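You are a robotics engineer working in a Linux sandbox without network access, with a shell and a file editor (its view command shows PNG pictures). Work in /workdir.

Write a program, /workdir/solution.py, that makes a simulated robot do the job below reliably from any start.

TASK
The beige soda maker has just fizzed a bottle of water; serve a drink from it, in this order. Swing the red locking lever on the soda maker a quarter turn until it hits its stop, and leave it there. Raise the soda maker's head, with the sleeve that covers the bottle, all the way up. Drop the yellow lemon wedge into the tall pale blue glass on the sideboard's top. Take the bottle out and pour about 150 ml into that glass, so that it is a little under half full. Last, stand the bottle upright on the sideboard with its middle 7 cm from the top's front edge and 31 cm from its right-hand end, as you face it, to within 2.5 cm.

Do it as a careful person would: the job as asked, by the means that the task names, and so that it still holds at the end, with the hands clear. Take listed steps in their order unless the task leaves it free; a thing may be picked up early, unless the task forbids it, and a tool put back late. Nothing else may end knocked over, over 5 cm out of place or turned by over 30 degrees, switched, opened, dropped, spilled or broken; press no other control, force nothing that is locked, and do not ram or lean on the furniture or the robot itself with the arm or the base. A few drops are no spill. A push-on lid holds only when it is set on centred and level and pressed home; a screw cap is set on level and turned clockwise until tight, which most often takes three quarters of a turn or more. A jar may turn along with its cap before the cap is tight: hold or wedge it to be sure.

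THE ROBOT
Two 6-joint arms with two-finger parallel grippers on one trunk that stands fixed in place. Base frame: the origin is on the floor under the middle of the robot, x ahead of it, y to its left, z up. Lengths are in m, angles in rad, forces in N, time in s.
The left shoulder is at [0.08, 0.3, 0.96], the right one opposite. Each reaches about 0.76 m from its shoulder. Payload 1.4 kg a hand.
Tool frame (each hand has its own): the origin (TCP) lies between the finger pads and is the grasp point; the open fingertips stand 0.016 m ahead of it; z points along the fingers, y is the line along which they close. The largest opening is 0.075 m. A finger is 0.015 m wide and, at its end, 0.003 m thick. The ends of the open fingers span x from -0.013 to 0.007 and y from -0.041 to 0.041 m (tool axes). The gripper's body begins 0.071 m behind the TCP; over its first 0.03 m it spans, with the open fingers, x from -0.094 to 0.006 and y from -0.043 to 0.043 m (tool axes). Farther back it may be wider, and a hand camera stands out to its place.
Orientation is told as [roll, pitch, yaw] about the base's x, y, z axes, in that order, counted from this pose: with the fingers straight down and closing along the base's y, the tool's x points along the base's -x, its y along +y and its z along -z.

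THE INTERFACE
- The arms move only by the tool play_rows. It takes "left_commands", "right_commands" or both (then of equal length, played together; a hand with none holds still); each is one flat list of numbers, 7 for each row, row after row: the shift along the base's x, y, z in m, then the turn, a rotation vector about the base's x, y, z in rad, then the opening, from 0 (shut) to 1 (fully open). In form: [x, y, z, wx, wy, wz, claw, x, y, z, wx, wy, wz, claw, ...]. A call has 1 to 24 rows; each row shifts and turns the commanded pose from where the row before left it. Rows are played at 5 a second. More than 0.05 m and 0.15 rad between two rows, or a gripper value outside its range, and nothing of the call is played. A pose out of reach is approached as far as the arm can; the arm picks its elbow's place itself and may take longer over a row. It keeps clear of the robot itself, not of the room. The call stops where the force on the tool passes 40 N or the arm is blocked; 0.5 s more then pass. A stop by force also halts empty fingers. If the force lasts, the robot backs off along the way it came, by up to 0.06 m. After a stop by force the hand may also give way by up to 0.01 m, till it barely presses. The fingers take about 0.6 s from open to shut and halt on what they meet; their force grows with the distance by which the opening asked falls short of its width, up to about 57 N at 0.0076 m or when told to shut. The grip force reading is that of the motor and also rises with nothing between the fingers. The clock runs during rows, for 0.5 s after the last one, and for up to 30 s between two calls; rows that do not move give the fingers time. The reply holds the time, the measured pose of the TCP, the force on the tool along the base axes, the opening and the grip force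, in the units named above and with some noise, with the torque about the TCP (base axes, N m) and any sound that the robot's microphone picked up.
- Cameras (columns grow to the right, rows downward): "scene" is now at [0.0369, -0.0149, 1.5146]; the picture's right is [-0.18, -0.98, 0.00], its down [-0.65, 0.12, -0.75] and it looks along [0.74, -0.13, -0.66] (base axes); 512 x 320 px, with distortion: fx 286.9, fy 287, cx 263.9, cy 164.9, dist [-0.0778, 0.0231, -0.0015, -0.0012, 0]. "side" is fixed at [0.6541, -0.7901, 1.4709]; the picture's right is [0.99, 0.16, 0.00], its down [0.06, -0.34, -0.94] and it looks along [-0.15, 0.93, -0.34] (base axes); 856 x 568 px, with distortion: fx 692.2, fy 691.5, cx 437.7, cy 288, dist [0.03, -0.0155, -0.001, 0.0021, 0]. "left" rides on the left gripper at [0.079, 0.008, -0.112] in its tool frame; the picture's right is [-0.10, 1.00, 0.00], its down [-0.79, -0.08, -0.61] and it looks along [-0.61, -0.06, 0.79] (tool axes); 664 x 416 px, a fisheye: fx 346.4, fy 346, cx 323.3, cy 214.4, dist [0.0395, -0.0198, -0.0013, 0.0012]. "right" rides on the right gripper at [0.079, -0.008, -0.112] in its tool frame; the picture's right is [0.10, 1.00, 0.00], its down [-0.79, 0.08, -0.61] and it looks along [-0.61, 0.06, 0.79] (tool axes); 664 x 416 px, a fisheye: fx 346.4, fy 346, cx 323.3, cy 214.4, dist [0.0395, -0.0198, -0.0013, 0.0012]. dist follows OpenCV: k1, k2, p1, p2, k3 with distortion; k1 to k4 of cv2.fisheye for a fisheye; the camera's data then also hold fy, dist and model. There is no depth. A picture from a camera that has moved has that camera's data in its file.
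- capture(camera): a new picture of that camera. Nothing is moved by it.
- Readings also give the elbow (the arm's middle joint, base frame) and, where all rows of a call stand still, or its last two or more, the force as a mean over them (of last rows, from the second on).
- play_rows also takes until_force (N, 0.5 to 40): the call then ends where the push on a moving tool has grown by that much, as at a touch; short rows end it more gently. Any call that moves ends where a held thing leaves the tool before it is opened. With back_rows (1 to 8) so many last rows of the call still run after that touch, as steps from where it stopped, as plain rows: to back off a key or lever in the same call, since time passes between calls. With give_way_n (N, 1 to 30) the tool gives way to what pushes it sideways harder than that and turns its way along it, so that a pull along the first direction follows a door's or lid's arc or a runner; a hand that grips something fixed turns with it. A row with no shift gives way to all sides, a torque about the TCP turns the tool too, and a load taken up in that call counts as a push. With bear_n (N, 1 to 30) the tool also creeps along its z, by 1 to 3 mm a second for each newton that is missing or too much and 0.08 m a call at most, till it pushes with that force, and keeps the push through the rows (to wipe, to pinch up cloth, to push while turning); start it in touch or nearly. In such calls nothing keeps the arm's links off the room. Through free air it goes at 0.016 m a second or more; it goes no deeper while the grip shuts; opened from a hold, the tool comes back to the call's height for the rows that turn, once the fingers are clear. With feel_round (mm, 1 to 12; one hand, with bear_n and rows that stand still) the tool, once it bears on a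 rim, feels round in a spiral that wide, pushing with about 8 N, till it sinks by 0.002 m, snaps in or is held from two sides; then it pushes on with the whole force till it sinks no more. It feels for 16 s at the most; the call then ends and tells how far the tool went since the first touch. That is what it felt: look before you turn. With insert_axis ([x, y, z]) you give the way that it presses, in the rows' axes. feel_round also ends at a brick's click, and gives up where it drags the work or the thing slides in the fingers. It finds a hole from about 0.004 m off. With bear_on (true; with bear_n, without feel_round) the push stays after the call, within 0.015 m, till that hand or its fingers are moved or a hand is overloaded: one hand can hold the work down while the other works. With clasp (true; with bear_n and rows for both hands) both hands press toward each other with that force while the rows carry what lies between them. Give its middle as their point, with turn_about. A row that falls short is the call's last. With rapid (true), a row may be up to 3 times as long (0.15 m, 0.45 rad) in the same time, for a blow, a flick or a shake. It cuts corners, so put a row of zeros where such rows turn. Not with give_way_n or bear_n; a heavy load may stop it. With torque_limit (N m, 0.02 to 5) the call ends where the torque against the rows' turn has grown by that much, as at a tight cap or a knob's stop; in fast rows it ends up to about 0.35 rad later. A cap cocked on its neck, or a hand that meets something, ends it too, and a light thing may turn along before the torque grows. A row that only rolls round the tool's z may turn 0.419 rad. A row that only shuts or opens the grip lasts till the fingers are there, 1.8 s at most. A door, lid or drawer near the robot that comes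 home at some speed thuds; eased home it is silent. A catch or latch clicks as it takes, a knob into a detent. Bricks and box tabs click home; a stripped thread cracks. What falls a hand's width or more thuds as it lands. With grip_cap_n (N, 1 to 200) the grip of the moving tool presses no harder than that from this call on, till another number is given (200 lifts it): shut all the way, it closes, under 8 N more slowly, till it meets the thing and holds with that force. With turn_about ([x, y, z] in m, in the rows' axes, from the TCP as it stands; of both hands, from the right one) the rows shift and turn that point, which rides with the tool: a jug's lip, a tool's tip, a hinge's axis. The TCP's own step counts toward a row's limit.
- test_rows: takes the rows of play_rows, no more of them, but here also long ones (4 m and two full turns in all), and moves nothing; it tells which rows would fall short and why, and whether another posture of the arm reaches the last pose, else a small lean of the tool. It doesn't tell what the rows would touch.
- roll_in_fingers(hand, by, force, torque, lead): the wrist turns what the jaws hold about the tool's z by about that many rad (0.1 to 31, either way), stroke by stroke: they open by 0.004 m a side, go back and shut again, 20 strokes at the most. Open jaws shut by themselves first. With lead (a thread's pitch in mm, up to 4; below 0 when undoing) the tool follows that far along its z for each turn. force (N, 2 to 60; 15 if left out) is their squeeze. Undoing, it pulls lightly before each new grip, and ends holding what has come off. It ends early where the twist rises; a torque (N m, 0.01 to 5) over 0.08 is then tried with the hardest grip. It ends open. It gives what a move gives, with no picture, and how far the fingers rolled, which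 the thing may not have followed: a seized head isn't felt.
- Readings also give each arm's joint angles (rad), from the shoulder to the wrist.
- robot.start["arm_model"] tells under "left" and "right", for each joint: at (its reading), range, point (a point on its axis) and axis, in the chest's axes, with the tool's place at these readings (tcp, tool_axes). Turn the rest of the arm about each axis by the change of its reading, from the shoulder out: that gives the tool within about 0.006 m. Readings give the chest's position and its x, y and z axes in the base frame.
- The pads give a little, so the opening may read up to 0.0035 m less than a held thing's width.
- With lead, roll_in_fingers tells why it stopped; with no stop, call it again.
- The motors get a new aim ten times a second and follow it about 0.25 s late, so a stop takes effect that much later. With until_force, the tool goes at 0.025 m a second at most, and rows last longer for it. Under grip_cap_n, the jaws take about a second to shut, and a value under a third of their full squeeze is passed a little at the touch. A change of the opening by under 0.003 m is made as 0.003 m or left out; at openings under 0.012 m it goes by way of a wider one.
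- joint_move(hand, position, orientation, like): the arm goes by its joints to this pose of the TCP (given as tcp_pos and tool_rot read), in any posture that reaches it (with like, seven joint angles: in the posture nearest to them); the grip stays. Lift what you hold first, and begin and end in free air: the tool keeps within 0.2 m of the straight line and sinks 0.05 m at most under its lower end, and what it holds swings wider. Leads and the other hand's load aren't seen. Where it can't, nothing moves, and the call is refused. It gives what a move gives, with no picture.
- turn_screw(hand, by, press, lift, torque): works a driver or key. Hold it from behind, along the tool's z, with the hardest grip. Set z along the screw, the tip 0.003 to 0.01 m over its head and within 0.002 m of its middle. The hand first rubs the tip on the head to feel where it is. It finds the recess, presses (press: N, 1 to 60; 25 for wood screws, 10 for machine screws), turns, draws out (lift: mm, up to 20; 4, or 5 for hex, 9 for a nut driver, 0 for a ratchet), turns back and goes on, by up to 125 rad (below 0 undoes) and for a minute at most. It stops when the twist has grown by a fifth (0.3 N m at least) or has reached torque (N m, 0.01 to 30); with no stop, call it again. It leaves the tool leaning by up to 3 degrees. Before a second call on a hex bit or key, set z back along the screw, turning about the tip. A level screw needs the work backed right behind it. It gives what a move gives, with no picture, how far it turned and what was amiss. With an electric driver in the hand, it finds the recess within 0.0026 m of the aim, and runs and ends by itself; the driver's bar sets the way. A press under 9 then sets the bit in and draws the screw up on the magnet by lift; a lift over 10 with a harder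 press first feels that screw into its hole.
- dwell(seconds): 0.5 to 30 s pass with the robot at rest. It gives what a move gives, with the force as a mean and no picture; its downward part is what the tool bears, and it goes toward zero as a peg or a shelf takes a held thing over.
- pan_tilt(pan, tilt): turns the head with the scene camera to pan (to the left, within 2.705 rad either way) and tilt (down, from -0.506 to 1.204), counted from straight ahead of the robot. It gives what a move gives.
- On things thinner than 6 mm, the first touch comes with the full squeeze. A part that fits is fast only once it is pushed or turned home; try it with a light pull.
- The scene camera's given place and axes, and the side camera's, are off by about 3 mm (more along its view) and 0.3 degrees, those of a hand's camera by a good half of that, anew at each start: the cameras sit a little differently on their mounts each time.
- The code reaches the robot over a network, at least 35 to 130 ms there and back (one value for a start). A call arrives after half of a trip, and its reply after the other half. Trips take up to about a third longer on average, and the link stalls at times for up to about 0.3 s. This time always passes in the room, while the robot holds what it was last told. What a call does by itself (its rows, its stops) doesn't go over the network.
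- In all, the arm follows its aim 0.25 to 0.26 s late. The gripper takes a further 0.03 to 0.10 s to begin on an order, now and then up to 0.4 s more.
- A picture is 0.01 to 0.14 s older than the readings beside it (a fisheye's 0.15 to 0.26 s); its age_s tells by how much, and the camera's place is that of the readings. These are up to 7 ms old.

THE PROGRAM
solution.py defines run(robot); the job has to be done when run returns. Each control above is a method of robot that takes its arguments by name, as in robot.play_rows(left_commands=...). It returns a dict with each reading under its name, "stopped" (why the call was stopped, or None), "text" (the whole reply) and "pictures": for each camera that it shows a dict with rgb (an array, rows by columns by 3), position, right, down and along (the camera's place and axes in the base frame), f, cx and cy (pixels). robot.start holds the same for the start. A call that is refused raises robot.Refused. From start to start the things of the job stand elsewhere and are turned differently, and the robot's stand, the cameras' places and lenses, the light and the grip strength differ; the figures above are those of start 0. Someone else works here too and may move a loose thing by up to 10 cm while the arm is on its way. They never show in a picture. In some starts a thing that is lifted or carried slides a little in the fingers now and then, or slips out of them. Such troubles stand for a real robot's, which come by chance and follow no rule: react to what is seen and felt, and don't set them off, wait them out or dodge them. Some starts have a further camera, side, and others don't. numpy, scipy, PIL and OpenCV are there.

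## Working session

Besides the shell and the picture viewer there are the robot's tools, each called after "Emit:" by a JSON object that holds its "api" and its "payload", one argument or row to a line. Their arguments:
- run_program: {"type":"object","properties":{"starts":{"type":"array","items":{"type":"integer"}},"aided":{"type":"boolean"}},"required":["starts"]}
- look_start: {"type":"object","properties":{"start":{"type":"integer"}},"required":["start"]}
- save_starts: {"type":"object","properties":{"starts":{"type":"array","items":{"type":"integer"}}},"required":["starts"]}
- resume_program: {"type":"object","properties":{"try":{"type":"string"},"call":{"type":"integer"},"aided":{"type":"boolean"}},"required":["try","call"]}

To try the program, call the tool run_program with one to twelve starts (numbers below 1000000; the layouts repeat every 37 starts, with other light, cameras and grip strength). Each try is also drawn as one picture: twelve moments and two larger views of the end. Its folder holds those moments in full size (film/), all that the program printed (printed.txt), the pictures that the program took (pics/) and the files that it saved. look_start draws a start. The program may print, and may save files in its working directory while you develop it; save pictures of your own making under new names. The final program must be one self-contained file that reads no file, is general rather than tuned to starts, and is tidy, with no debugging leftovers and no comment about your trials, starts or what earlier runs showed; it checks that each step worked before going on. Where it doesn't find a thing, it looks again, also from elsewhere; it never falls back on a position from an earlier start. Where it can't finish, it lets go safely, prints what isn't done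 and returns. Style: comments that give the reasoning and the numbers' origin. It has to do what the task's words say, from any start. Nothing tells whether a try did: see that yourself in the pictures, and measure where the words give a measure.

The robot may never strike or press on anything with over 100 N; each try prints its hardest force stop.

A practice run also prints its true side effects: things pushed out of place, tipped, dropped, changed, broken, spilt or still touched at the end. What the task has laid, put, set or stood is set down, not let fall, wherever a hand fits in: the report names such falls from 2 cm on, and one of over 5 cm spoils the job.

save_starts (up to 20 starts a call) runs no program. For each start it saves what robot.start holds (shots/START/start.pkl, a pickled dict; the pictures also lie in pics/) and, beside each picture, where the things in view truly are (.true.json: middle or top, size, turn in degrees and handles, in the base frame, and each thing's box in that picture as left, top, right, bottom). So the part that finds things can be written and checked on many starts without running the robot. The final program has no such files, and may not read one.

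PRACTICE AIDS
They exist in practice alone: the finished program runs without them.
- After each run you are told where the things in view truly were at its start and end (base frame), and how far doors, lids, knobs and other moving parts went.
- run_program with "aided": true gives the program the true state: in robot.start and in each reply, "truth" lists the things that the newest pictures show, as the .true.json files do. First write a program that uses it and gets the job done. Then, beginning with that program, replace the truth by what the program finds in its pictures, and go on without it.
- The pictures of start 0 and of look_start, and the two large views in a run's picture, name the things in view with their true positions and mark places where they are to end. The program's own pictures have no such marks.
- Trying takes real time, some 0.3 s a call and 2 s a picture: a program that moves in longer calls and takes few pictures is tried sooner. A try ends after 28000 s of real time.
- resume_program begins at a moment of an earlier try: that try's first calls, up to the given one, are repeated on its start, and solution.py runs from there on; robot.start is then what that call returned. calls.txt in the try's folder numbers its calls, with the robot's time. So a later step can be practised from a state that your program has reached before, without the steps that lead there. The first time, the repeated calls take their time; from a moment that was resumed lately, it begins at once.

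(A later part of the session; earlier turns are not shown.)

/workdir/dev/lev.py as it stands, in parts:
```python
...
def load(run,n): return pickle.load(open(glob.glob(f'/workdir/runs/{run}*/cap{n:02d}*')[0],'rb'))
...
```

View /workdir/runs/034_start23/film.png

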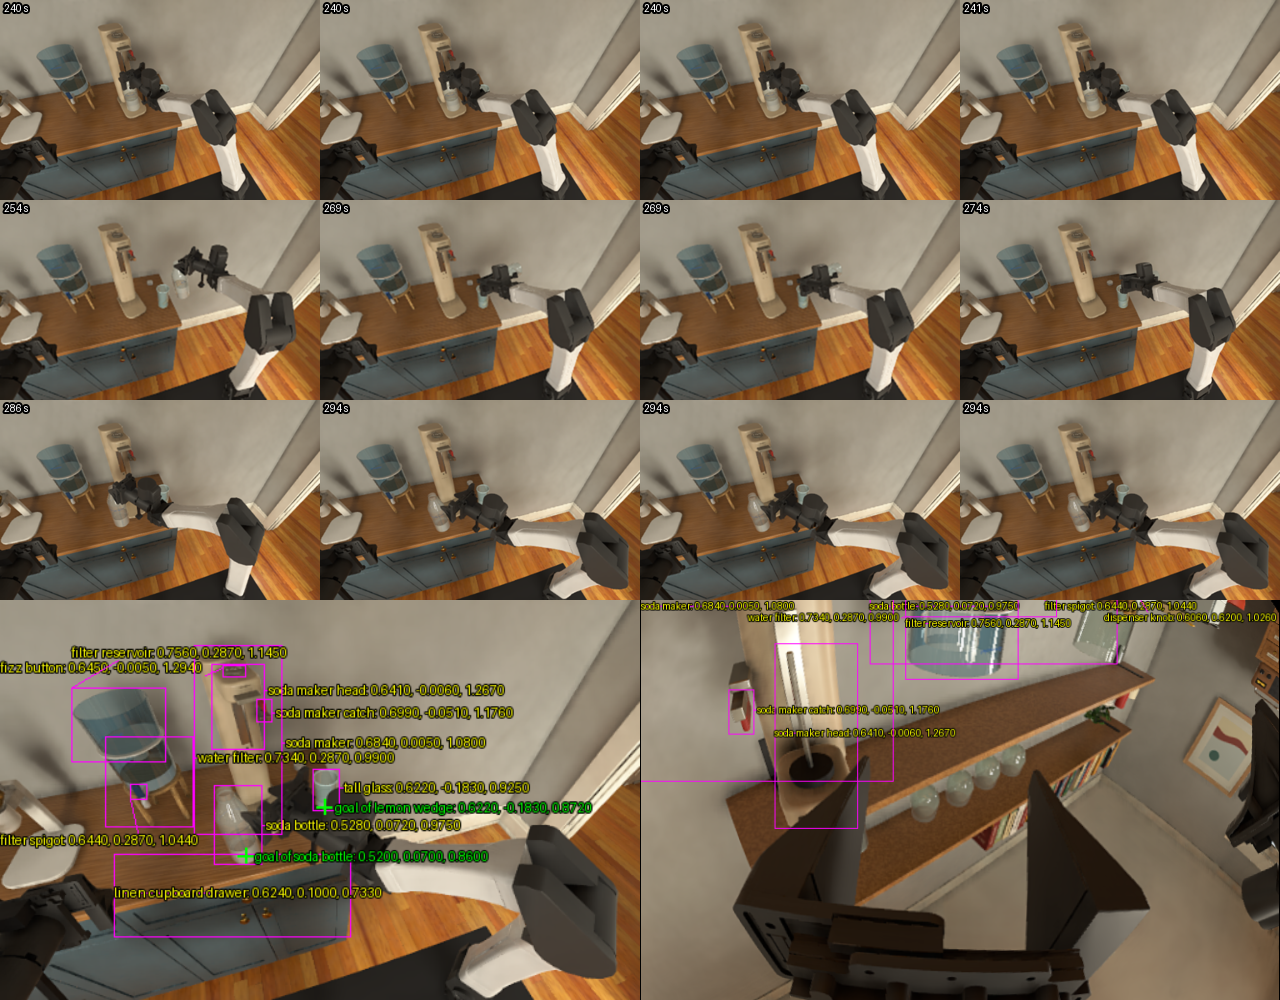

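```bash
cd /workdir; for r in 018 019 020 021 022 023 024 025 026 027 028 029 030 031; do echo "== $r"; grep -n "^def run" -A14 runs/${r}_start23/solution.py | cut -c1-210 | head -3; done; python3 - <<'E'
import pickle
s=pickle.load(open('/workdir/shots/0/start.pkl','rb'));print({k:(v if k not in('pictures','arm_model','text') else '...') for k,v in s.items()}); print({k:(v if k!='rgb' else 0) for k,v in s['pictures']['scene'].items()})
c=pickle.load(open('/workdir/runs/034_start23/cap26_side_off.pkl','rb'))
for k,v in c['T'].items(): print(v)
E
```

```text
== 018
773:def run(robot):
774-    setup(robot);a=arms['left']
775-    rd.update(rec.dwell(seconds=2))
== 019
773:def run(robot):
774-    setup(robot);a=arms['left']
775-    def watch(n,t):
== 020
775:def run(robot):
776-    setup(robot);a=arms['left'];r=arms['right'];B=world()
777-    g=np.array(rec.T['tall glass']['centre']);g[2]=TOP+GLASS_H
== 021
791:def run(robot):
792-    setup(robot);r=arms['right'];B=world()
793-    o=np.array(rec.T['soda bottle']['centre']);o[2]=1.094
== 022
792:def run(robot):
793-    setup(robot);r=arms['right']
794-    p,R=r.true(r.goal);u=heading(deg(-10));R=aim(deg(-10),deg(8));m=mount('right');m[2]=1.25
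== 023
789:def run(robot):
790-    setup(robot);a=arms['left'];B=world()
791-    R=aim(deg(-5),deg(-50));c=np.array([0.56,0.22,0.878]);a.opening=0
== 024
789:def run(robot):
790-    setup(robot);a=arms['left'];B=world()
791-    R=aim(deg(-5),deg(-8));c=np.array([0.49,0.26,0.87]);a.opening=0
== 025
789:def run(robot):
790-    setup(robot);a=arms['right'];a.push_at=np.zeros(3)
791-    p,R=a.true(a.goal);P=(p-0.012*UP,R)
== 026
789:def run(robot):
790-    setup(robot);r=arms['right']
791-    p,R=r.true(r.goal);u=heading(deg(-10));R=aim(deg(-10),deg(8));m=mount('right');m[2]=1.25
== 027
789:def run(robot):
790-    setup(robot);r=arms['right']
791-    u=heading(deg(-10));R=aim(deg(-10),deg(8));m=mount('right');m[2]=1.25
== 028
789:def run(robot):
790-    setup(robot);r=arms['right']
791-    u=heading(deg(-10));v=heading(deg(80));R=aim(deg(-10),deg(8));m=mount('right');m[2]=1.25
== 029
789:def run(robot):
790-    setup(robot);a=arms['right'];a.push_at=np.zeros(3)
791-    p,R=a.true(a.goal);P=(p-0.012*UP,R);side=R[:,1]
== 030
789:def run(robot):
790-    setup(robot);a=arms['right'];T0=a.told;t=[rd['time_s']]
791-    def rep(name,ok):
== 031
805:def run(robot):
806-    setup(robot);a=arms['right']
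807-    a.set_gap(0,grip_cap_n=200);cap('right','shut');state(a,'shut');bot('shut')
{'stopped': None, 'text': '...', 'time_s': 0.0, 'left_tcp_pos': [0.3964, 0.298, 0.8846], 'left_tool_rot': [-0.007, 0.0, -0.007], 'left_force': [0.2, -0.7, -0.1], 'left_ft_torque': [0.0, 0.0, -0.03], 'left_finger_gap': 0.0751, 'left_grasp_force': 0.1, 'left_joint angles': [0.003, 0.466, 0.0, 1.63, 1.045, 1.564, -0.003], 'left_elbow': [0.1991, 0.2998, 1.1961], 'right_tcp_pos': [0.396, -0.2996, 0.8842], 'right_tool_rot': [-0.007, 0.003, 0.009], 'right_force': [-0.2, -1.0, -0.3], 'right_ft_torque': [0.0, -0.02, -0.02], 'right_finger_gap': 0.0751, 'right_grasp_force': 0.1, 'right_joint angles': [0.005, 0.468, 0.0, 1.63, 1.047, 1.578, -0.003], 'right_elbow': [0.1989, -0.2989, 1.1959], 'chest position': [-0.0001, 0.0, 0.96], 'chest axes': [[1.0, 0.0, 0.0], [0.0, 1.0, 0.0], [0.0, 0.0, 1.0]], 'head pan, tilt': [-0.178, 0.719], 'pictures': '...', 'arm_model': '...'}
{'position': array([ 0.0369, -0.0149,  1.5146]), 'right': array([-0.1773, -0.9842,  0.    ]), 'down': array([-0.6477,  0.1167, -0.7529]), 'along': array([ 0.741 , -0.1335, -0.6582]), 'f': 286.9, 'cx': 263.9, 'cy': 164.9, 'fy': 287.0, 'dist': array([-0.0778,  0.0231, -0.0015, -0.0012,  0.    ]), 'model': 'radial', 'age_s': 0.106, 'rgb': 0}
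{'name': 'soda maker catch', 'centre': [0.699, -0.051, 1.176], 'handles': [[0.703, -0.05, 1.187]], 'moves': 'turns', 'axis': [0.0, 0.0, 1.0], 'pivot': [0.703, -0.05, 1.16], 'now': 90.0, 'shut_open': [0.0, 90.0]}
{'name': 'soda maker head', 'centre': [0.641, -0.006, 1.267], 'handles': [[0.578, -0.022, 1.263]], 'moves': 'slides', 'axis': [0.0, 0.0, -1.0], 'now': 0.0002, 'shut_open': [0.0, 0.138]}
{'name': 'lemon wedge', 'centre': [0.614, -0.195, 0.884], 'size': [0.044, 0.014, 0.014], 'yaw': 99.0, 'tilt': 63, 'foot_top_z': [0.863, 0.905]}
{'name': 'tall glass', 'centre': [0.622, -0.183, 0.925], 'size': [0.072, 0.07, 0.13], 'yaw': 136.0, 'tilt': 0, 'foot_top_z': [0.86, 0.99]}
{'name': 'soda bottle', 'centre': [0.528, 0.072, 0.975], 'size': [0.08, 0.08, 0.23], 'yaw': -154.0, 'tilt': 0, 'foot_top_z': [0.86, 1.09]}
{'name': 'sideboard', 'top': [0.511, 0.76, 0.86], 'size': [0.1, 1.96], 'yaw': -180.0}
{'name': 'soda maker', 'centre': [0.684, 0.005, 1.08], 'size': [0.131, 0.23, 0.44], 'yaw': -76.0, 'tilt': 0, 'foot_top_z': [0.86, 1.3]}
{'name': 'fizz button', 'centre': [0.645, -0.005, 1.294], 'moves': 'slides', 'axis': [0.0, 0.0, -1.0], 'now': -0.0, 'shut_open': [0.0, 0.003]}
{'name': 'filter spigot', 'centre': [0.644, 0.287, 1.044], 'handles': [[0.644, 0.287, 1.055]], 'moves': 'turns', 'axis': [0.0, -1.0, 0.0], 'pivot': [0.644, 0.287, 1.024], 'now': 0.0, 'shut_open': [0.0, 60.0]}
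{'name': 'filter reservoir', 'centre': [0.756, 0.287, 1.145], 'size': [0.16, 0.16, 0.15], 'yaw': -90.0, 'tilt': 0, 'foot_top_z': [1.07, 1.22]}
{'name': 'water filter', 'centre': [0.734, 0.287, 0.99], 'size': [0.156, 0.201, 0.26], 'yaw': -90.0, 'tilt': 0, 'foot_top_z': [0.86, 1.12]}
{'name': 'lid', 'centre': [0.85, -0.15, 0.868], 'size': [0.042, 0.042, 0.016], 'yaw': -180.0, 'tilt': 0, 'foot_top_z': [0.86, 0.876]}
{'name': 'linen cupboard drawer', 'centre': [0.624, 0.1, 0.733], 'handles': [[0.444, 0.1, 0.756]], 'moves': 'slides', 'axis': [-1.0, 0.0, 0.0], 'now': 0.0, 'shut_open': [0.0, 0.304]}
{'name': 'dispenser knob', 'centre': [0.606, 0.62, 1.026], 'handles': [[0.602, 0.62, 1.026]], 'moves': 'turns', 'axis': [1.0, 0.0, 0.0], 'pivot': [0.626, 0.62, 1.026], 'now': 0.0, 'shut_open': [0.0, 360.0]}
```

```bash
cd /workdir; for r in 006 007 011 012 013 014 015 016 017; do echo "== $r"; sed -n '/^def run/,$p' runs/${r}_start23/solution.py | cut -c1-260; done
```

```text
== 006
def run(robot):
    setup(robot);a=arms['right'];fix(a,'pre')
    R=aim(maker.yaw+deg(31),0,deg(90))
    tipv=R@[0.006,0,0.016];piv=maker.place(PIVOT)
    c=piv+0.024*heading(maker.yaw-deg(13))-0.005*heading(maker.yaw+deg(77))-tipv
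    n=heading(maker.yaw+deg(85))
    a.follow([(c-0.008*n-0.02*R[:,2],R),(c-0.008*n,R)],0.04,1);a.trim();state(a,'near');fix(a,'near')
    for k in range(0,41,5):
        a.follow([(c+k*0.001*n,R)],0.03,lead=True);cap('scene',f'k{k}');state(a,f'k{k}');rec.say(rec.T['soda bottle'])
    a.follow([(c-0.01*n,R),(c-0.01*n-0.06*R[:,2],R)],0.05,2);cap('scene','after');state(a,'after');maker.lever=deg(90);fix(a,'after')
    # head
    R=aim(maker.yaw+deg(15),0,deg(90));a.follow([(c-0.13*R[:,2],R)]);a.set_gap(0.075)
    sign=-np.sign(R[2,1]);tipv=R@[-0.003,sign*0.0375,0.016]
    tip=maker.place([-0.056,0,TAB_UNDERSIDE-0.008])
    a.travel((tip-tipv-0.06*R[:,2],R),world());fix(a,'tab')
    a.follow([(tip-tipv,R)],0.05,1);a.trim();state(a,'under')
    for dz in (0.008,0.015,0.025,0.035,0.05,0.08,0.11,0.14,0.15,0.16,0.17,0.18,0.19):
        ok=a.follow([(tip-tipv+dz*UP,R)],0.04,lead=True);cap('scene',f'dz{dz*1000:.0f}');state(a,f'dz{dz}')
        if not ok: break
    fix(a,'top');cap('side')
    a.follow([(tip-tipv+0.13*UP,R),(tip-tipv+0.13*UP-0.08*R[:,2],R)],0.05,3);cap('right','up');state(a,'up')
== 007
def run(robot):
    setup(robot);a=arms['right'];a.opening=0.0;a.shift=np.array([12,1.1,-21])/1000;a.twist=turn(deg([-2.8,2.2,0.1]))
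    state(a,'begin');p,R=a.pose();n=heading(maker.yaw+deg(100))
    for k in (10,20,30):
        a.follow([(p-k*0.001*n,R)],0.03);cap('scene',f'off{k}');state(a,f'off{k}')
    a.follow([(p-0.03*n-0.06*R[:,2],R)],0.05,2);cap('scene','after');state(a,'after');maker.lever=deg(90);fix(a,'after')
    a.follow([(p-0.03*n-0.14*R[:,2],R)])
    R=aim(maker.yaw+deg(15),0,deg(90));a.set_gap(0.075)
    sign=-np.sign(R[2,1]);tipv=R@[-0.003,sign*0.0375,0.016]
    tip=maker.place([-0.056,0,TAB_UNDERSIDE-0.008])
    a.travel((tip-tipv-0.06*R[:,2],R),world());fix(a,'tab')
    a.follow([(tip-tipv,R)],0.05,1);a.trim();state(a,'under')
    for dz in (0.008,0.015,0.025,0.035,0.05,0.08,0.11,0.14,0.15,0.16,0.17,0.18):
        ok=a.follow([(tip-tipv+dz*UP,R)],0.04,lead=True);cap('scene',f'dz{dz*1000:.0f}');state(a,f'dz{dz}')
        if not ok or (dz>0.04 and rec.T['soda maker head']['now']>0.133): break
    fix(a,'top');cap('side')
    p,_=a.pose()
    a.follow([(p-0.012*UP,R),(p-0.012*UP-0.08*R[:,2],R)],0.05,3);cap('right','up');state(a,'up')
    rec.dwell(seconds=10);cap('scene','end');state(a,'end')
== 011
def run(robot):
    setup(robot);a=arms['right'];l=arms['left']
    R=aim(maker.yaw+deg(15),0,deg(90))
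    sign=-np.sign(R[2,1]);tipv=R@[-0.003,sign*0.0375,0.016]
    tip=maker.place([-0.056,0,TAB_UNDERSIDE-0.008]);p=tip-tipv+0.008*UP
    a.follow([(p-0.004*UP,R)],0.05,1,lead=True)
    def st(tag): cap('scene',tag);state(a,tag);state(l,tag);rec.say('   pitch',np.degrees(np.arcsin(a.pose()[1][2,2])),rec.T['soda bottle'])
    spot=maker.place([-0.045,0.036,BASE_TOP]);RL=aim(maker.yaw+deg(-45),deg(-45),0);tl=RL@[0.003,0,0.016]
    l.set_gap(0.0)
    l.travel((spot-tl-0.10*RL[:,2],RL),world());fix(l,'l1')
    l.follow([(spot-tl-0.03*RL[:,2]+0.01*UP,RL)],0.06,2);fix(l,'l2')
    l.follow([(spot-tl+0.006*UP,RL)],0.04,1);l.trim();st('lnear');cap('side')
    l.follow([pushing(l,(spot-tl,RL),-3*UP,tl)],0.04,2);st('ltouch');cap('left')
    for F in (18,21,24,27,30,33):
        fs=np.r_[np.linspace(0,F,10)[1:],F,F,F,np.linspace(F,0,10)[1:]]
        ok=both(l,a,[pushing(l,(spot-tl,RL),-(3+f*0.6)*UP,tl) for f in fs],[pushing(a,(p,R),f*UP,tipv) for f in fs]);st(f'F{F}')
        if not ok or rec.T['soda maker head']['now']<0.133: break
    cap('side');cap('right')
== 012
def run(robot):
    setup(robot);a=arms['right']
    def st(tag): cap('scene',tag);state(a,tag)
    p,R=a.pose();a.follow([(p-0.012*UP,R),(p-0.012*UP-0.09*R[:,2],R)],0.06,1,lead=True)
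    R=aim(maker.yaw+deg(45),0,deg(90));tip=maker.place([0.021,-0.029,1.140])-R@[0,0,0.016]
    a.travel((tip-0.07*R[:,2],R),world());fix(a,'pre')
    a.follow([(tip-0.035*R[:,2],R)],0.05,1);a.trim();fix(a,'pre2')
    a.follow([(tip,R)],0.03,1,lead=True);a.trim();st('in');cap('right');cap('side')
    for F in (8,14,20,26,32,40,200):
        a.opening=0.0;a.play([[0.0]*6]*8,grip_cap_n=F);st(f'F{F}')
        if rec.T['soda maker head']['now']<0.13: break
    cap('side');cap('right')
== 013
def run(robot):
    setup(robot);a=arms['right']
    def st(tag): cap('scene',tag);state(a,tag)
    a.opening=1.0;a.play([[0.0]*6]*3,grip_cap_n=200);st('open')
    p,R=a.pose();a.follow([(p-0.09*R[:,2],R)],0.06,1);st('out')
    R=aim(maker.yaw+deg(15),0,deg(90))
    sign=-np.sign(R[2,1]);tipv=R@[-0.003,sign*0.0375,0.016]
    tip=maker.place([-0.056,0,TAB_UNDERSIDE-0.008+maker.lift])
    a.travel((tip-tipv-0.06*R[:,2],R),world());fix(a,'tab')
    a.follow([(tip-tipv,R)],0.05,1);a.trim();state(a,'under');p=tip-tipv+0.008*UP;h0=rec.T['soda maker head']['now']
    for F in (4,6,8,10,12,14,16,18):
        way=[pushing(a,(p,R),f*UP,tipv) for f in (2,F-1,F,F-1,2,1)]
        ok=a.follow(way,0.12,lead=True);st(f'F{F}')
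        if not ok or rec.T['soda maker head']['now']<h0-0.03: break
== 014
def run(robot):
    global rec
    rec=Rec(robot);rd=dict(robot.start);arms={s:Arm(rec,rd,s) for s in SIDE};rng=np.random.default_rng(1);out=[]
    for s,a in arms.items():
        p,R=a.read();a.follow([(p+0.15*UP,R),(np.array([0.3,0.3*SIDE[s],1.1]),aim(0,-0.3))],0.2)
    for s,a in arms.items():
        yaw=deg(95)*SIDE[s]
        a.travel((mount(s)+0.4*heading(yaw)+0.2*UP,aim(yaw,0)),[post([3,3],0.1,0,1)],0.25)
        for r,z,pitch,roll in ((0.72,0.2,0,90),(0.62,0.2,0,90),(0.58,0.12,0,0),(0.48,0.0,-70,0)):
            base=mount(s)+r*heading(yaw)+z*UP;R0=aim(yaw,deg(pitch),deg(roll));p,R=base,R0
            for k in range(12):
                q0=a.joints();t0=a.told
                if k:
                    step=rng.choice([0.004,0.01,0.03]);p=p+0.3*(base-p)+step*rng.normal(size=3)*0.6;R=turn(rng.normal(size=3)*step*2)@R
                    if joints_for(s,[(p,R)])[1][0]<0.006: p=p-0.02*heading(yaw)
                ok=a.follow([(p,R)],0.05 if k else 0.15,rest=int(k%2))
                out.append(dict(s=s,ok=ok,q0=q0,q=a.joints(),qr=np.delete(a.value('joint angles'),2),told=a.told,t0=t0,read=a.read(),F=a.value('force'),T=a.value('ft_torque'),grp=r,rest=k%2))
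    pickle.dump(out,open('fric.pkl','wb'))
== 015
def run(robot):
    setup(robot);a=arms['right']
    R=aim(maker.yaw+deg(15),0,deg(90))
    sign=-np.sign(R[2,1]);a.push_at=np.array([-0.003,sign*0.0375,0.008]);tipv=R@[-0.003,sign*0.0375,0.016]
    P=lambda h:(maker.place([-0.056,0,TAB_UNDERSIDE+h])-tipv,R)
    a.follow([P(maker.lift-0.008)],0.05,1);state(a,'under');a.trim();state(a,'trim');fix_head(a,'h0')
    for h,F in ((0.10,14.2),(0.125,14.2),(0.135,14.2),(0.135,15.5),(0.135,17)):
        rows=a.rows_through([P(maker.lift)],0.2,14.2*UP)+a.rows_through([P(h)],0.06,F*UP)+[STILL]*2+a.rows_through([P(h-0.012)],0.2,0*UP)
        rec.say(len(rows));a.play(rows+[STILL]);st(a,f'h{h}_{F}');fix_head(a,'h');rec.say(rec.T['soda bottle']['centre'])
    p,_=a.pose()
    a.follow([(P(0.12)[0]-0.04*R[:,2],R)],0.05);state(a,'back');a.follow([(P(0.12)[0]-0.10*R[:,2],R)],0.08,2);state(a,'back2');fix_head(a,'out')
    rec.dwell(seconds=5);st(a,'end');cap('side')
== 016
def run(robot):
    setup(robot);a=arms['left'];r=arms['right']
    fix_head(r,'r0')
    B=world()
    r.travel((np.array([0.30,-0.3,1.08]),aim(0,-0.3)),B,0.2)
    L=rec.T['lemon wedge'];c=np.array(L['centre']);yaw=deg(L['yaw'])+np.pi;rec.say(L)
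    R=aim(yaw-deg(15),deg(-55));tip=np.array([-0.002,0,0.010])
    G=lambda h:(c+h*UP-R@tip,R)
    rec.say('spare',joints_for('left',[G(0),G(0.08)])[1])
    a.opening=0.06/FULL_GAP
    a.travel(G(0.09),B);a.trim();state(a,'hover');fix(a,'hover');cap('scene','hover')
    a.follow([G(0.04)],0.08,2);a.trim();state(a,'low');fix(a,'low')
    a.follow([G(-0.008)],0.05,2);state(a,'down');fix(a,'down');cap('side')
    a.set_gap(0,grip_cap_n=5);state(a,'shut');cap('left','shut')
    a.follow([G(0.05)],0.08,2);state(a,'up');cap('left','up');rec.say(rec.T['lemon wedge'])
    g=np.array(rec.T['tall glass']['centre']);g[2]=TOP+GLASS_H
    R2=aim(bearing("left",g),deg(-5))
    D=lambda h:(g+h*UP-R2@tip,R2)
    rec.say('spare',joints_for('left',[D(0.06),D(0.03)])[1])
    a.travel(D(0.06),B);a.trim();state(a,'over');fix(a,'over');cap('scene');cap('side');rec.say(rec.T['lemon wedge'])
== 017
def run(robot):
    setup(robot);a=arms['left']
    def rep(t):
        cap('scene',t);rec.say(t,'read',a.read()[0],'told',a.told[0],'q',np.array(a.value('joint angles'))[[0,1,3,4,5,6]],'q told',joints_for('left',[a.told]),'F',a.value('force'),'lemon',rec.T['lemon wedge']['centre'])
    rep('0')
    for k in range(3):
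        rd.update(rec.dwell(seconds=0.5));rep('dwell')
    p,R=a.true(a.goal);u=heading(bearing('left',p))
    for d in (0.005,0.01,0.02,0.04):
        a.follow([(p-d*u,R)],0.05,2);rep(f'back{d}')
```

```bash
cd /workdir; for r in 018 019 020 021; do echo "== $r"; sed -n '/^def run/,$p' runs/${r}_start23/solution.py | cut -c1-260; done; for r in 016 017 019 020; do echo "== $r"; cut -c1-230 runs/${r}_start23/log.txt | head -24; done
```

```text
== 018
def run(robot):
    setup(robot);a=arms['left']
    rd.update(rec.dwell(seconds=2))
    def watch(n):
        for k in range(n):
            r=cap('left','w');c=r['pictures']['left']
            rec.say(round(c['age_s'],3),np.array(c['position']),rec.T['lemon wedge']['centre'])
    watch(1)
    a.play([[0,0,0.04,0,0,0]]);rec.say(rd['time_s'],a.read()[0]);watch(22)
== 019
def run(robot):
    setup(robot);a=arms['left']
    def watch(n,t):
        z=[];L=[]
        for k in range(n):
            r=cap('left','w');c=r['pictures']['left'];z.append(round(1000*c['position'][2]));L.append(round(1000*rec.T['lemon wedge']['centre'][2]))
        rec.say(t,'told spare',joints_for('left',[a.told])[1].round(4),'miss',a.miss()[0],'cam z',z,'lemon',L)
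    p,R=a.true(a.goal);u=heading(bearing('left',p))
    for d,sp in ((0.02,0.02),(0.028,0.01),(0.034,0.005),(0.0,0.02),(0.028,0.15),(0.0,0.15)):
        a.follow([(p+d*u,R)],sp,0);watch(7,(d,sp))
== 020
def run(robot):
    setup(robot);a=arms['left'];r=arms['right'];B=world()
    g=np.array(rec.T['tall glass']['centre']);g[2]=TOP+GLASS_H
    R=aim(bearing('left',g),deg(14));u=heading(bearing('left',g));tip=np.array([0.005,0,0.009])
    def fixl(t):
        cap('left',t);p,Rr=a.pose();d=np.array(rec.T['lemon wedge']['centre'])-(p+Rr@tip);a.shift=a.shift+d
        rec.say(t,'shift',a.shift,'spare',joints_for('left',[a.read()])[1],rec.T['lemon wedge'])
    fixl('s0')
    a.follow([(g+0.045*UP-0.06*u-R@tip,R)],0.08,1);fixl('short')
    for k in range(2):
        a.follow([(g+0.04*UP-0.005*u-R@tip,R)],0.05,1);fixl('over')
    cap('side');a.set_gap(0.04);cap('left','open');cap('scene');rec.say(rec.T['lemon wedge'])
    a.follow([(g+0.06*UP-0.12*u-R@tip,R)],0.1);a.opening=1
    a.travel((np.array([0.30,0.3,1.08]),aim(0,-0.3)),B,0.2);cap('scene','dropped');cap('side');rec.say(rec.T['lemon wedge'])
    # bottle
    o=np.array(rec.T['soda bottle']['centre']);o[2]=1.094
    R=aim(bearing('right',o),deg(8));z=R[:,2];u=heading(bearing('right',o))
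    G=lambda d,h=0:(o-0.004*z-d*u+h*UP,R)
    r.shift=np.zeros(3);r.twist=np.eye(3)
    rec.say('spare',joints_for('right',[G(0),G(0.1)])[1])
    r.travel(G(0.10),B);r.trim();fix(r,'b10');r.follow([G(0.05)],0.06,1);r.trim();fix(r,'b5');r.follow([G(0.0)],0.04,1);r.trim();fix(r,'b0');state(r,'b0');cap('side');cap('scene')
== 021
def run(robot):
    setup(robot);r=arms['right'];B=world()
    o=np.array(rec.T['soda bottle']['centre']);o[2]=1.094
    R=aim(bearing('right',o),deg(8));z=R[:,2];u=heading(bearing('right',o))
    G=lambda d,h=0:(o-0.004*z-d*u+h*UP,R)
    r.follow([G(0)],0.03,1);r.set_gap(0,grip_cap_n=200);state(r,'shut');cap('right','shut');bot('shut')
    r.push_at=np.array([0,0,0.004])
    for F in (2.0,3.0,3.6,4.2,4.8,5.4,6.0,6.6,7.2,7.8,8.4,9):
        r.follow([G(0)],0.03,1,push=F*UP);m=r.miss()[0];rec.say(F,m*1000,r.value('force'))
        if m[2]<-0.002: break
    cap('side','lifted');bot('lifted');cap('right')
    r.follow([G(0.04,0.002)],0.03,1);state(r,'out4');cap('right','out4');bot('out4')
    r.follow([G(0.12,0.02)],0.06,2);state(r,'out12');cap('right','out12');bot('out12');cap('side');r.trim();state(r,'trim');cap('scene');bot('trim')
== 016
[0 175s w0] restored
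[2 175s w5] fixhead r0 0.42 lift 0.0611 true 0.1348
[3 181s w30] {'name': 'lemon wedge', 'centre': [0.568, 0.121, 0.867], 'size': [0.044, 0.014, 0.014], 'yaw': -161.0, 'tilt': 0, 'foot_top_z': [0.86, 0.874]}
[3 181s w30] spare [0.075  0.0438]
[5 186s w60] hover left at [-0.0451  0.1418  0.9648] err [ 0.8 -0.5  0.8] [ 0.1 -0.3  0.1] lead [ 2. -0.  0.] F [-0.4, 0.2, 0.0] gap 0.06 0.0 | lever 90.0 head 0.0002
[6 186s w63] fix hover 0.57 414 shift [-11.4  -6.3  15.6] twist [-0.7 -5.7  0.2] +- [0.6 1.2 2.1 3.6 5.7 3.8]
[8 189s w78] low left at [-0.0458  0.1412  0.9145] err [ 0.2 -1.2  0.5] [-0.1  0.1  0.3] lead [ 2. -0.  0.] F [-5.2, 1.5, -0.1] gap 0.06 0.3 | lever 90.0 head 0.0002
[9 189s w81] fix low 0.52 294 shift [-11.4  -6.3  15.6] twist [-0.7 -5.7  0.2] +- [0.6 1.9 1.8 4.4 5.2 6.2]
[10 191s w93] down left at [-0.0444  0.1409  0.8803] err [ 1.6 -1.2 14.3] [ 0.2 -0.5  0. ] lead [ 2. -0.  0.] F [3.3, -4.1, 8.4] gap 0.06 0.0 | lever 90.0 head 0.0002
[11 191s w97] fix down 0.57 229 shift [-11.4  -8.6  10.3] twist [-1.3 -6.2  0.1] +- [0.7 2.7 1.5 4.2 4.6 8.5]
[13 197s w122] shut left at [-0.0397  0.1381  0.8744] err [ 6.8 -0.5 13.7] [-0.1 -2.   0.1] lead [ 2. -0.  0.] F [-2.1, 1.6, 4.7] gap 0.0134 7.5 | lever 90.0 head 0.0002
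[15 199s w134] up left at [-0.0446  0.1431  0.916 ] err [ 0.9  1.  -8. ] [0.5 0.6 0. ] lead [ 2. -0.  0.] F [2.1, -0.8, -0.1] gap 0.0134 7.4 | lever 90.0 head 0.0002
[16 199s w136] {'name': 'lemon wedge', 'centre': [0.563, 0.119, 0.906], 'size': [0.044, 0.014, 0.014], 'yaw': -176.0, 'tilt': 3, 'foot_top_z': [0.898, 0.914]}
[16 199s w136] spare [0.0166 0.025 ]
[18 204s w163]    !! ['stopped in row 1 (left hand): the arm was blocked; the commanded pose is now the measured one']
[18 204s w163] over left at [-0.0669 -0.1567  1.0606] err [0. 0. 0.] [0. 0. 0.] lead [0. 0. 0.] F [0.1, 0.0, 0.5] gap 0.0134 7.3 | lever 90.0 head 0.0002
[19 204s w167] fix over 0.4 302 shift [-11.4  -8.6  10.3] twist [-1.3 -6.2  0.1] +- [1.7 1.2 1.1 2.3 6.1 5.4]
[21 204s w173] {'name': 'lemon wedge', 'centre': [0.588, -0.166, 1.115], 'size': [0.044, 0.014, 0.014], 'yaw': 143.0, 'tilt': 55, 'foot_top_z': [1.092, 1.137]}
== 017
[0 203s w0] restored
[2 203s w3] 0 read [ 0.6295 -0.1683  1.0028] told [ 0.6282 -0.1703  1.0348] q [0.677 1.216 0.391 0.206 1.534 0.047] q told (array([[0.6813, 1.1756, 0.4003, 0.1714, 1.5388, 0.0488]]), array([0.0017])) F [5.3, -4.1, -0.5] lemon [0.6
[4 204s w12] dwell read [ 0.6299 -0.1689  1.0189] told [ 0.6282 -0.1703  1.0348] q [0.677 1.201 0.389 0.188 1.534 0.047] q told (array([[0.6813, 1.1756, 0.4003, 0.1714, 1.5388, 0.0488]]), array([0.0017])) F [7.9, -5.3, 0.2] lemon 
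[6 206s w20] dwell read [ 0.6295 -0.1689  1.0157] told [ 0.6282 -0.1703  1.0348] q [0.677 1.199 0.396 0.188 1.534 0.047] q told (array([[0.6813, 1.1756, 0.4003, 0.1714, 1.5388, 0.0488]]), array([0.0017])) F [7.3, -5.3, -0.9] lemon
[8 207s w31] dwell read [ 0.6294 -0.1689  1.0153] told [ 0.6282 -0.1703  1.0348] q [0.677 1.199 0.398 0.188 1.534 0.047] q told (array([[0.6813, 1.1756, 0.4003, 0.1714, 1.5388, 0.0488]]), array([0.0017])) F [6.4, -5.2, 0.4] lemon 
[10 208s w40] back0.005 read [ 0.6221 -0.1623  1.064 ] told [ 0.6227 -0.1652  1.046 ] q [0.677 1.035 0.602 0.065 1.532 0.047] q told (array([[0.6804, 1.0728, 0.5671, 0.0964, 1.5377, 0.0485]]), array([0.0069])) F [-12.4, 11.3, -3.4
[12 210s w49] back0.01 read [ 0.6172 -0.1586  1.0487] told [ 0.619  -0.1617  1.0459] q [0.677 0.995 0.707 0.033 1.532 0.047] q told (array([[0.6796, 1.021 , 0.6667, 0.0486, 1.5366, 0.0484]]), array([0.0117])) F [-13.4, 11.3, -4.2]
[14 211s w61] back0.02 read [ 0.611  -0.1531  1.0231] told [ 0.6117 -0.1547  1.0457] q [ 0.675  0.951  0.852 -0.028  1.532  0.047] q told (array([[ 0.6779,  0.9415,  0.8162, -0.0214,  1.5344,  0.048 ]]), array([0.0213])) F [-4.4, 
[16 213s w73] back0.04 read [ 0.596  -0.14    1.0227] told [ 0.597  -0.1407  1.0455] q [ 0.675  0.84   1.054 -0.113  1.531  0.047] q told (array([[ 0.6744,  0.8209,  1.0352, -0.1198,  1.5298,  0.0471]]), array([0.0402])) F [-2.6, 
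== 019
[0 213s w0] restored
[9 215s w28] (0.02, 0.02) told spare [0.0202] miss [-0.0013 -0.0005  0.001 ] cam z [981, 981, 981, 981, 981, 981, 981] lemon [1054, 1054, 1054, 1054, 1054, 1054, 1054]
[17 217s w53] (0.028, 0.01) told spare [0.0128] miss [-0.0005 -0.0011  0.0029] cam z [980, 980, 980, 980, 980, 980, 980] lemon [1051, 1051, 1051, 1051, 1051, 1051, 1051]
[25 220s w79] (0.034, 0.005) told spare [0.0072] miss [-0.0013 -0.0002  0.0013] cam z [981, 981, 981, 981, 981, 981, 981] lemon [1051, 1051, 1051, 1051, 1051, 1051, 1051]
[33 224s w106] (0.0, 0.02) told spare [0.0402] miss [-0.001  -0.0022  0.015 ] cam z [966, 965, 969, 970, 970, 970, 970] lemon [1026, 1031, 1038, 1039, 1039, 1039, 1039]
[41 226s w126] (0.028, 0.15) told spare [0.0128] miss [-0.0021 -0.0004  0.0034] cam z [976, 970, 970, 970, 970, 970, 970] lemon [1075, 1072, 1067, 1060, 1053, 1046, 1039]
[49 228s w148] (0.0, 0.15) told spare [0.0402] miss [-0.0018 -0.0007 -0.0075] cam z [991, 988, 989, 989, 989, 989, 992] lemon [1034, 1034, 1041, 1048, 1056, 1062, 1068]
== 020
[0 213s w0] restored
[2 213s w4] s0 shift [-0.0286 -0.0063  0.0217] spare [0.0419] {'name': 'lemon wedge', 'centre': [0.574, -0.152, 1.039], 'size': [0.044, 0.014, 0.014], 'yaw': 143.0, 'tilt': 46, 'foot_top_z': [1.018, 1.06]}
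[4 215s w20] short shift [-0.0362 -0.003   0.024 ] spare [0.0704] {'name': 'lemon wedge', 'centre': [0.569, -0.141, 1.035], 'size': [0.044, 0.014, 0.014], 'yaw': 146.0, 'tilt': 66, 'foot_top_z': [1.012, 1.058]}
[6 218s w40] over shift [-0.0398 -0.0018  0.0233] spare [0.0232] {'name': 'lemon wedge', 'centre': [0.616, -0.179, 1.036], 'size': [0.044, 0.014, 0.014], 'yaw': 147.0, 'tilt': 67, 'foot_top_z': [1.013, 1.059]}
[8 219s w51] over shift [-0.0411 -0.0009  0.023 ] spare [0.0206] {'name': 'lemon wedge', 'centre': [0.618, -0.179, 1.024], 'size': [0.044, 0.014, 0.014], 'yaw': 146.0, 'tilt': 66, 'foot_top_z': [1.001, 1.047]}
[10 220s w62]    !! ['heard: thud']
[12 220s w65] {'name': 'lemon wedge', 'centre': [0.613, -0.195, 0.884], 'size': [0.044, 0.014, 0.014], 'yaw': 99.0, 'tilt': 64, 'foot_top_z': [0.863, 0.905]}
[16 227s w110] {'name': 'lemon wedge', 'centre': [0.613, -0.195, 0.884], 'size': [0.044, 0.014, 0.014], 'yaw': 99.0, 'tilt': 64, 'foot_top_z': [0.863, 0.905]}
[16 227s w110] spare [0.0843 0.0688]
[19 233s w146] fix b10 0.69 478 shift [ 11.4   0.4 -18.5] twist [-4.3  2.5 -0.3] +- [0.8 0.8 0.7 1.8 2.6 2.6]
[23 237s w172] fix b5 0.7 508 shift [ 13.9  -1.  -19.6] twist [-4.2  2.4 -1. ] +- [0.5 0.6 0.5 1.4 2.  2.5]
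[25 240s w190] fix b0 0.66 507 shift [ 14.3  -0.8 -17.8] twist [-4.2  2.4 -1.4] +- [0.2 0.2 0.4 1.3 1.4 2.1]
[25 240s w190] b0 right at [-0.0025  0.0005  1.0956] err [-0.3  0.3  0.4] [0.1 0.3 0. ] lead [-0. -2. 12.] F [-5.4, -3.0, -0.7] gap 0.075 0.1 | lever 90.0 head 0.0002
```

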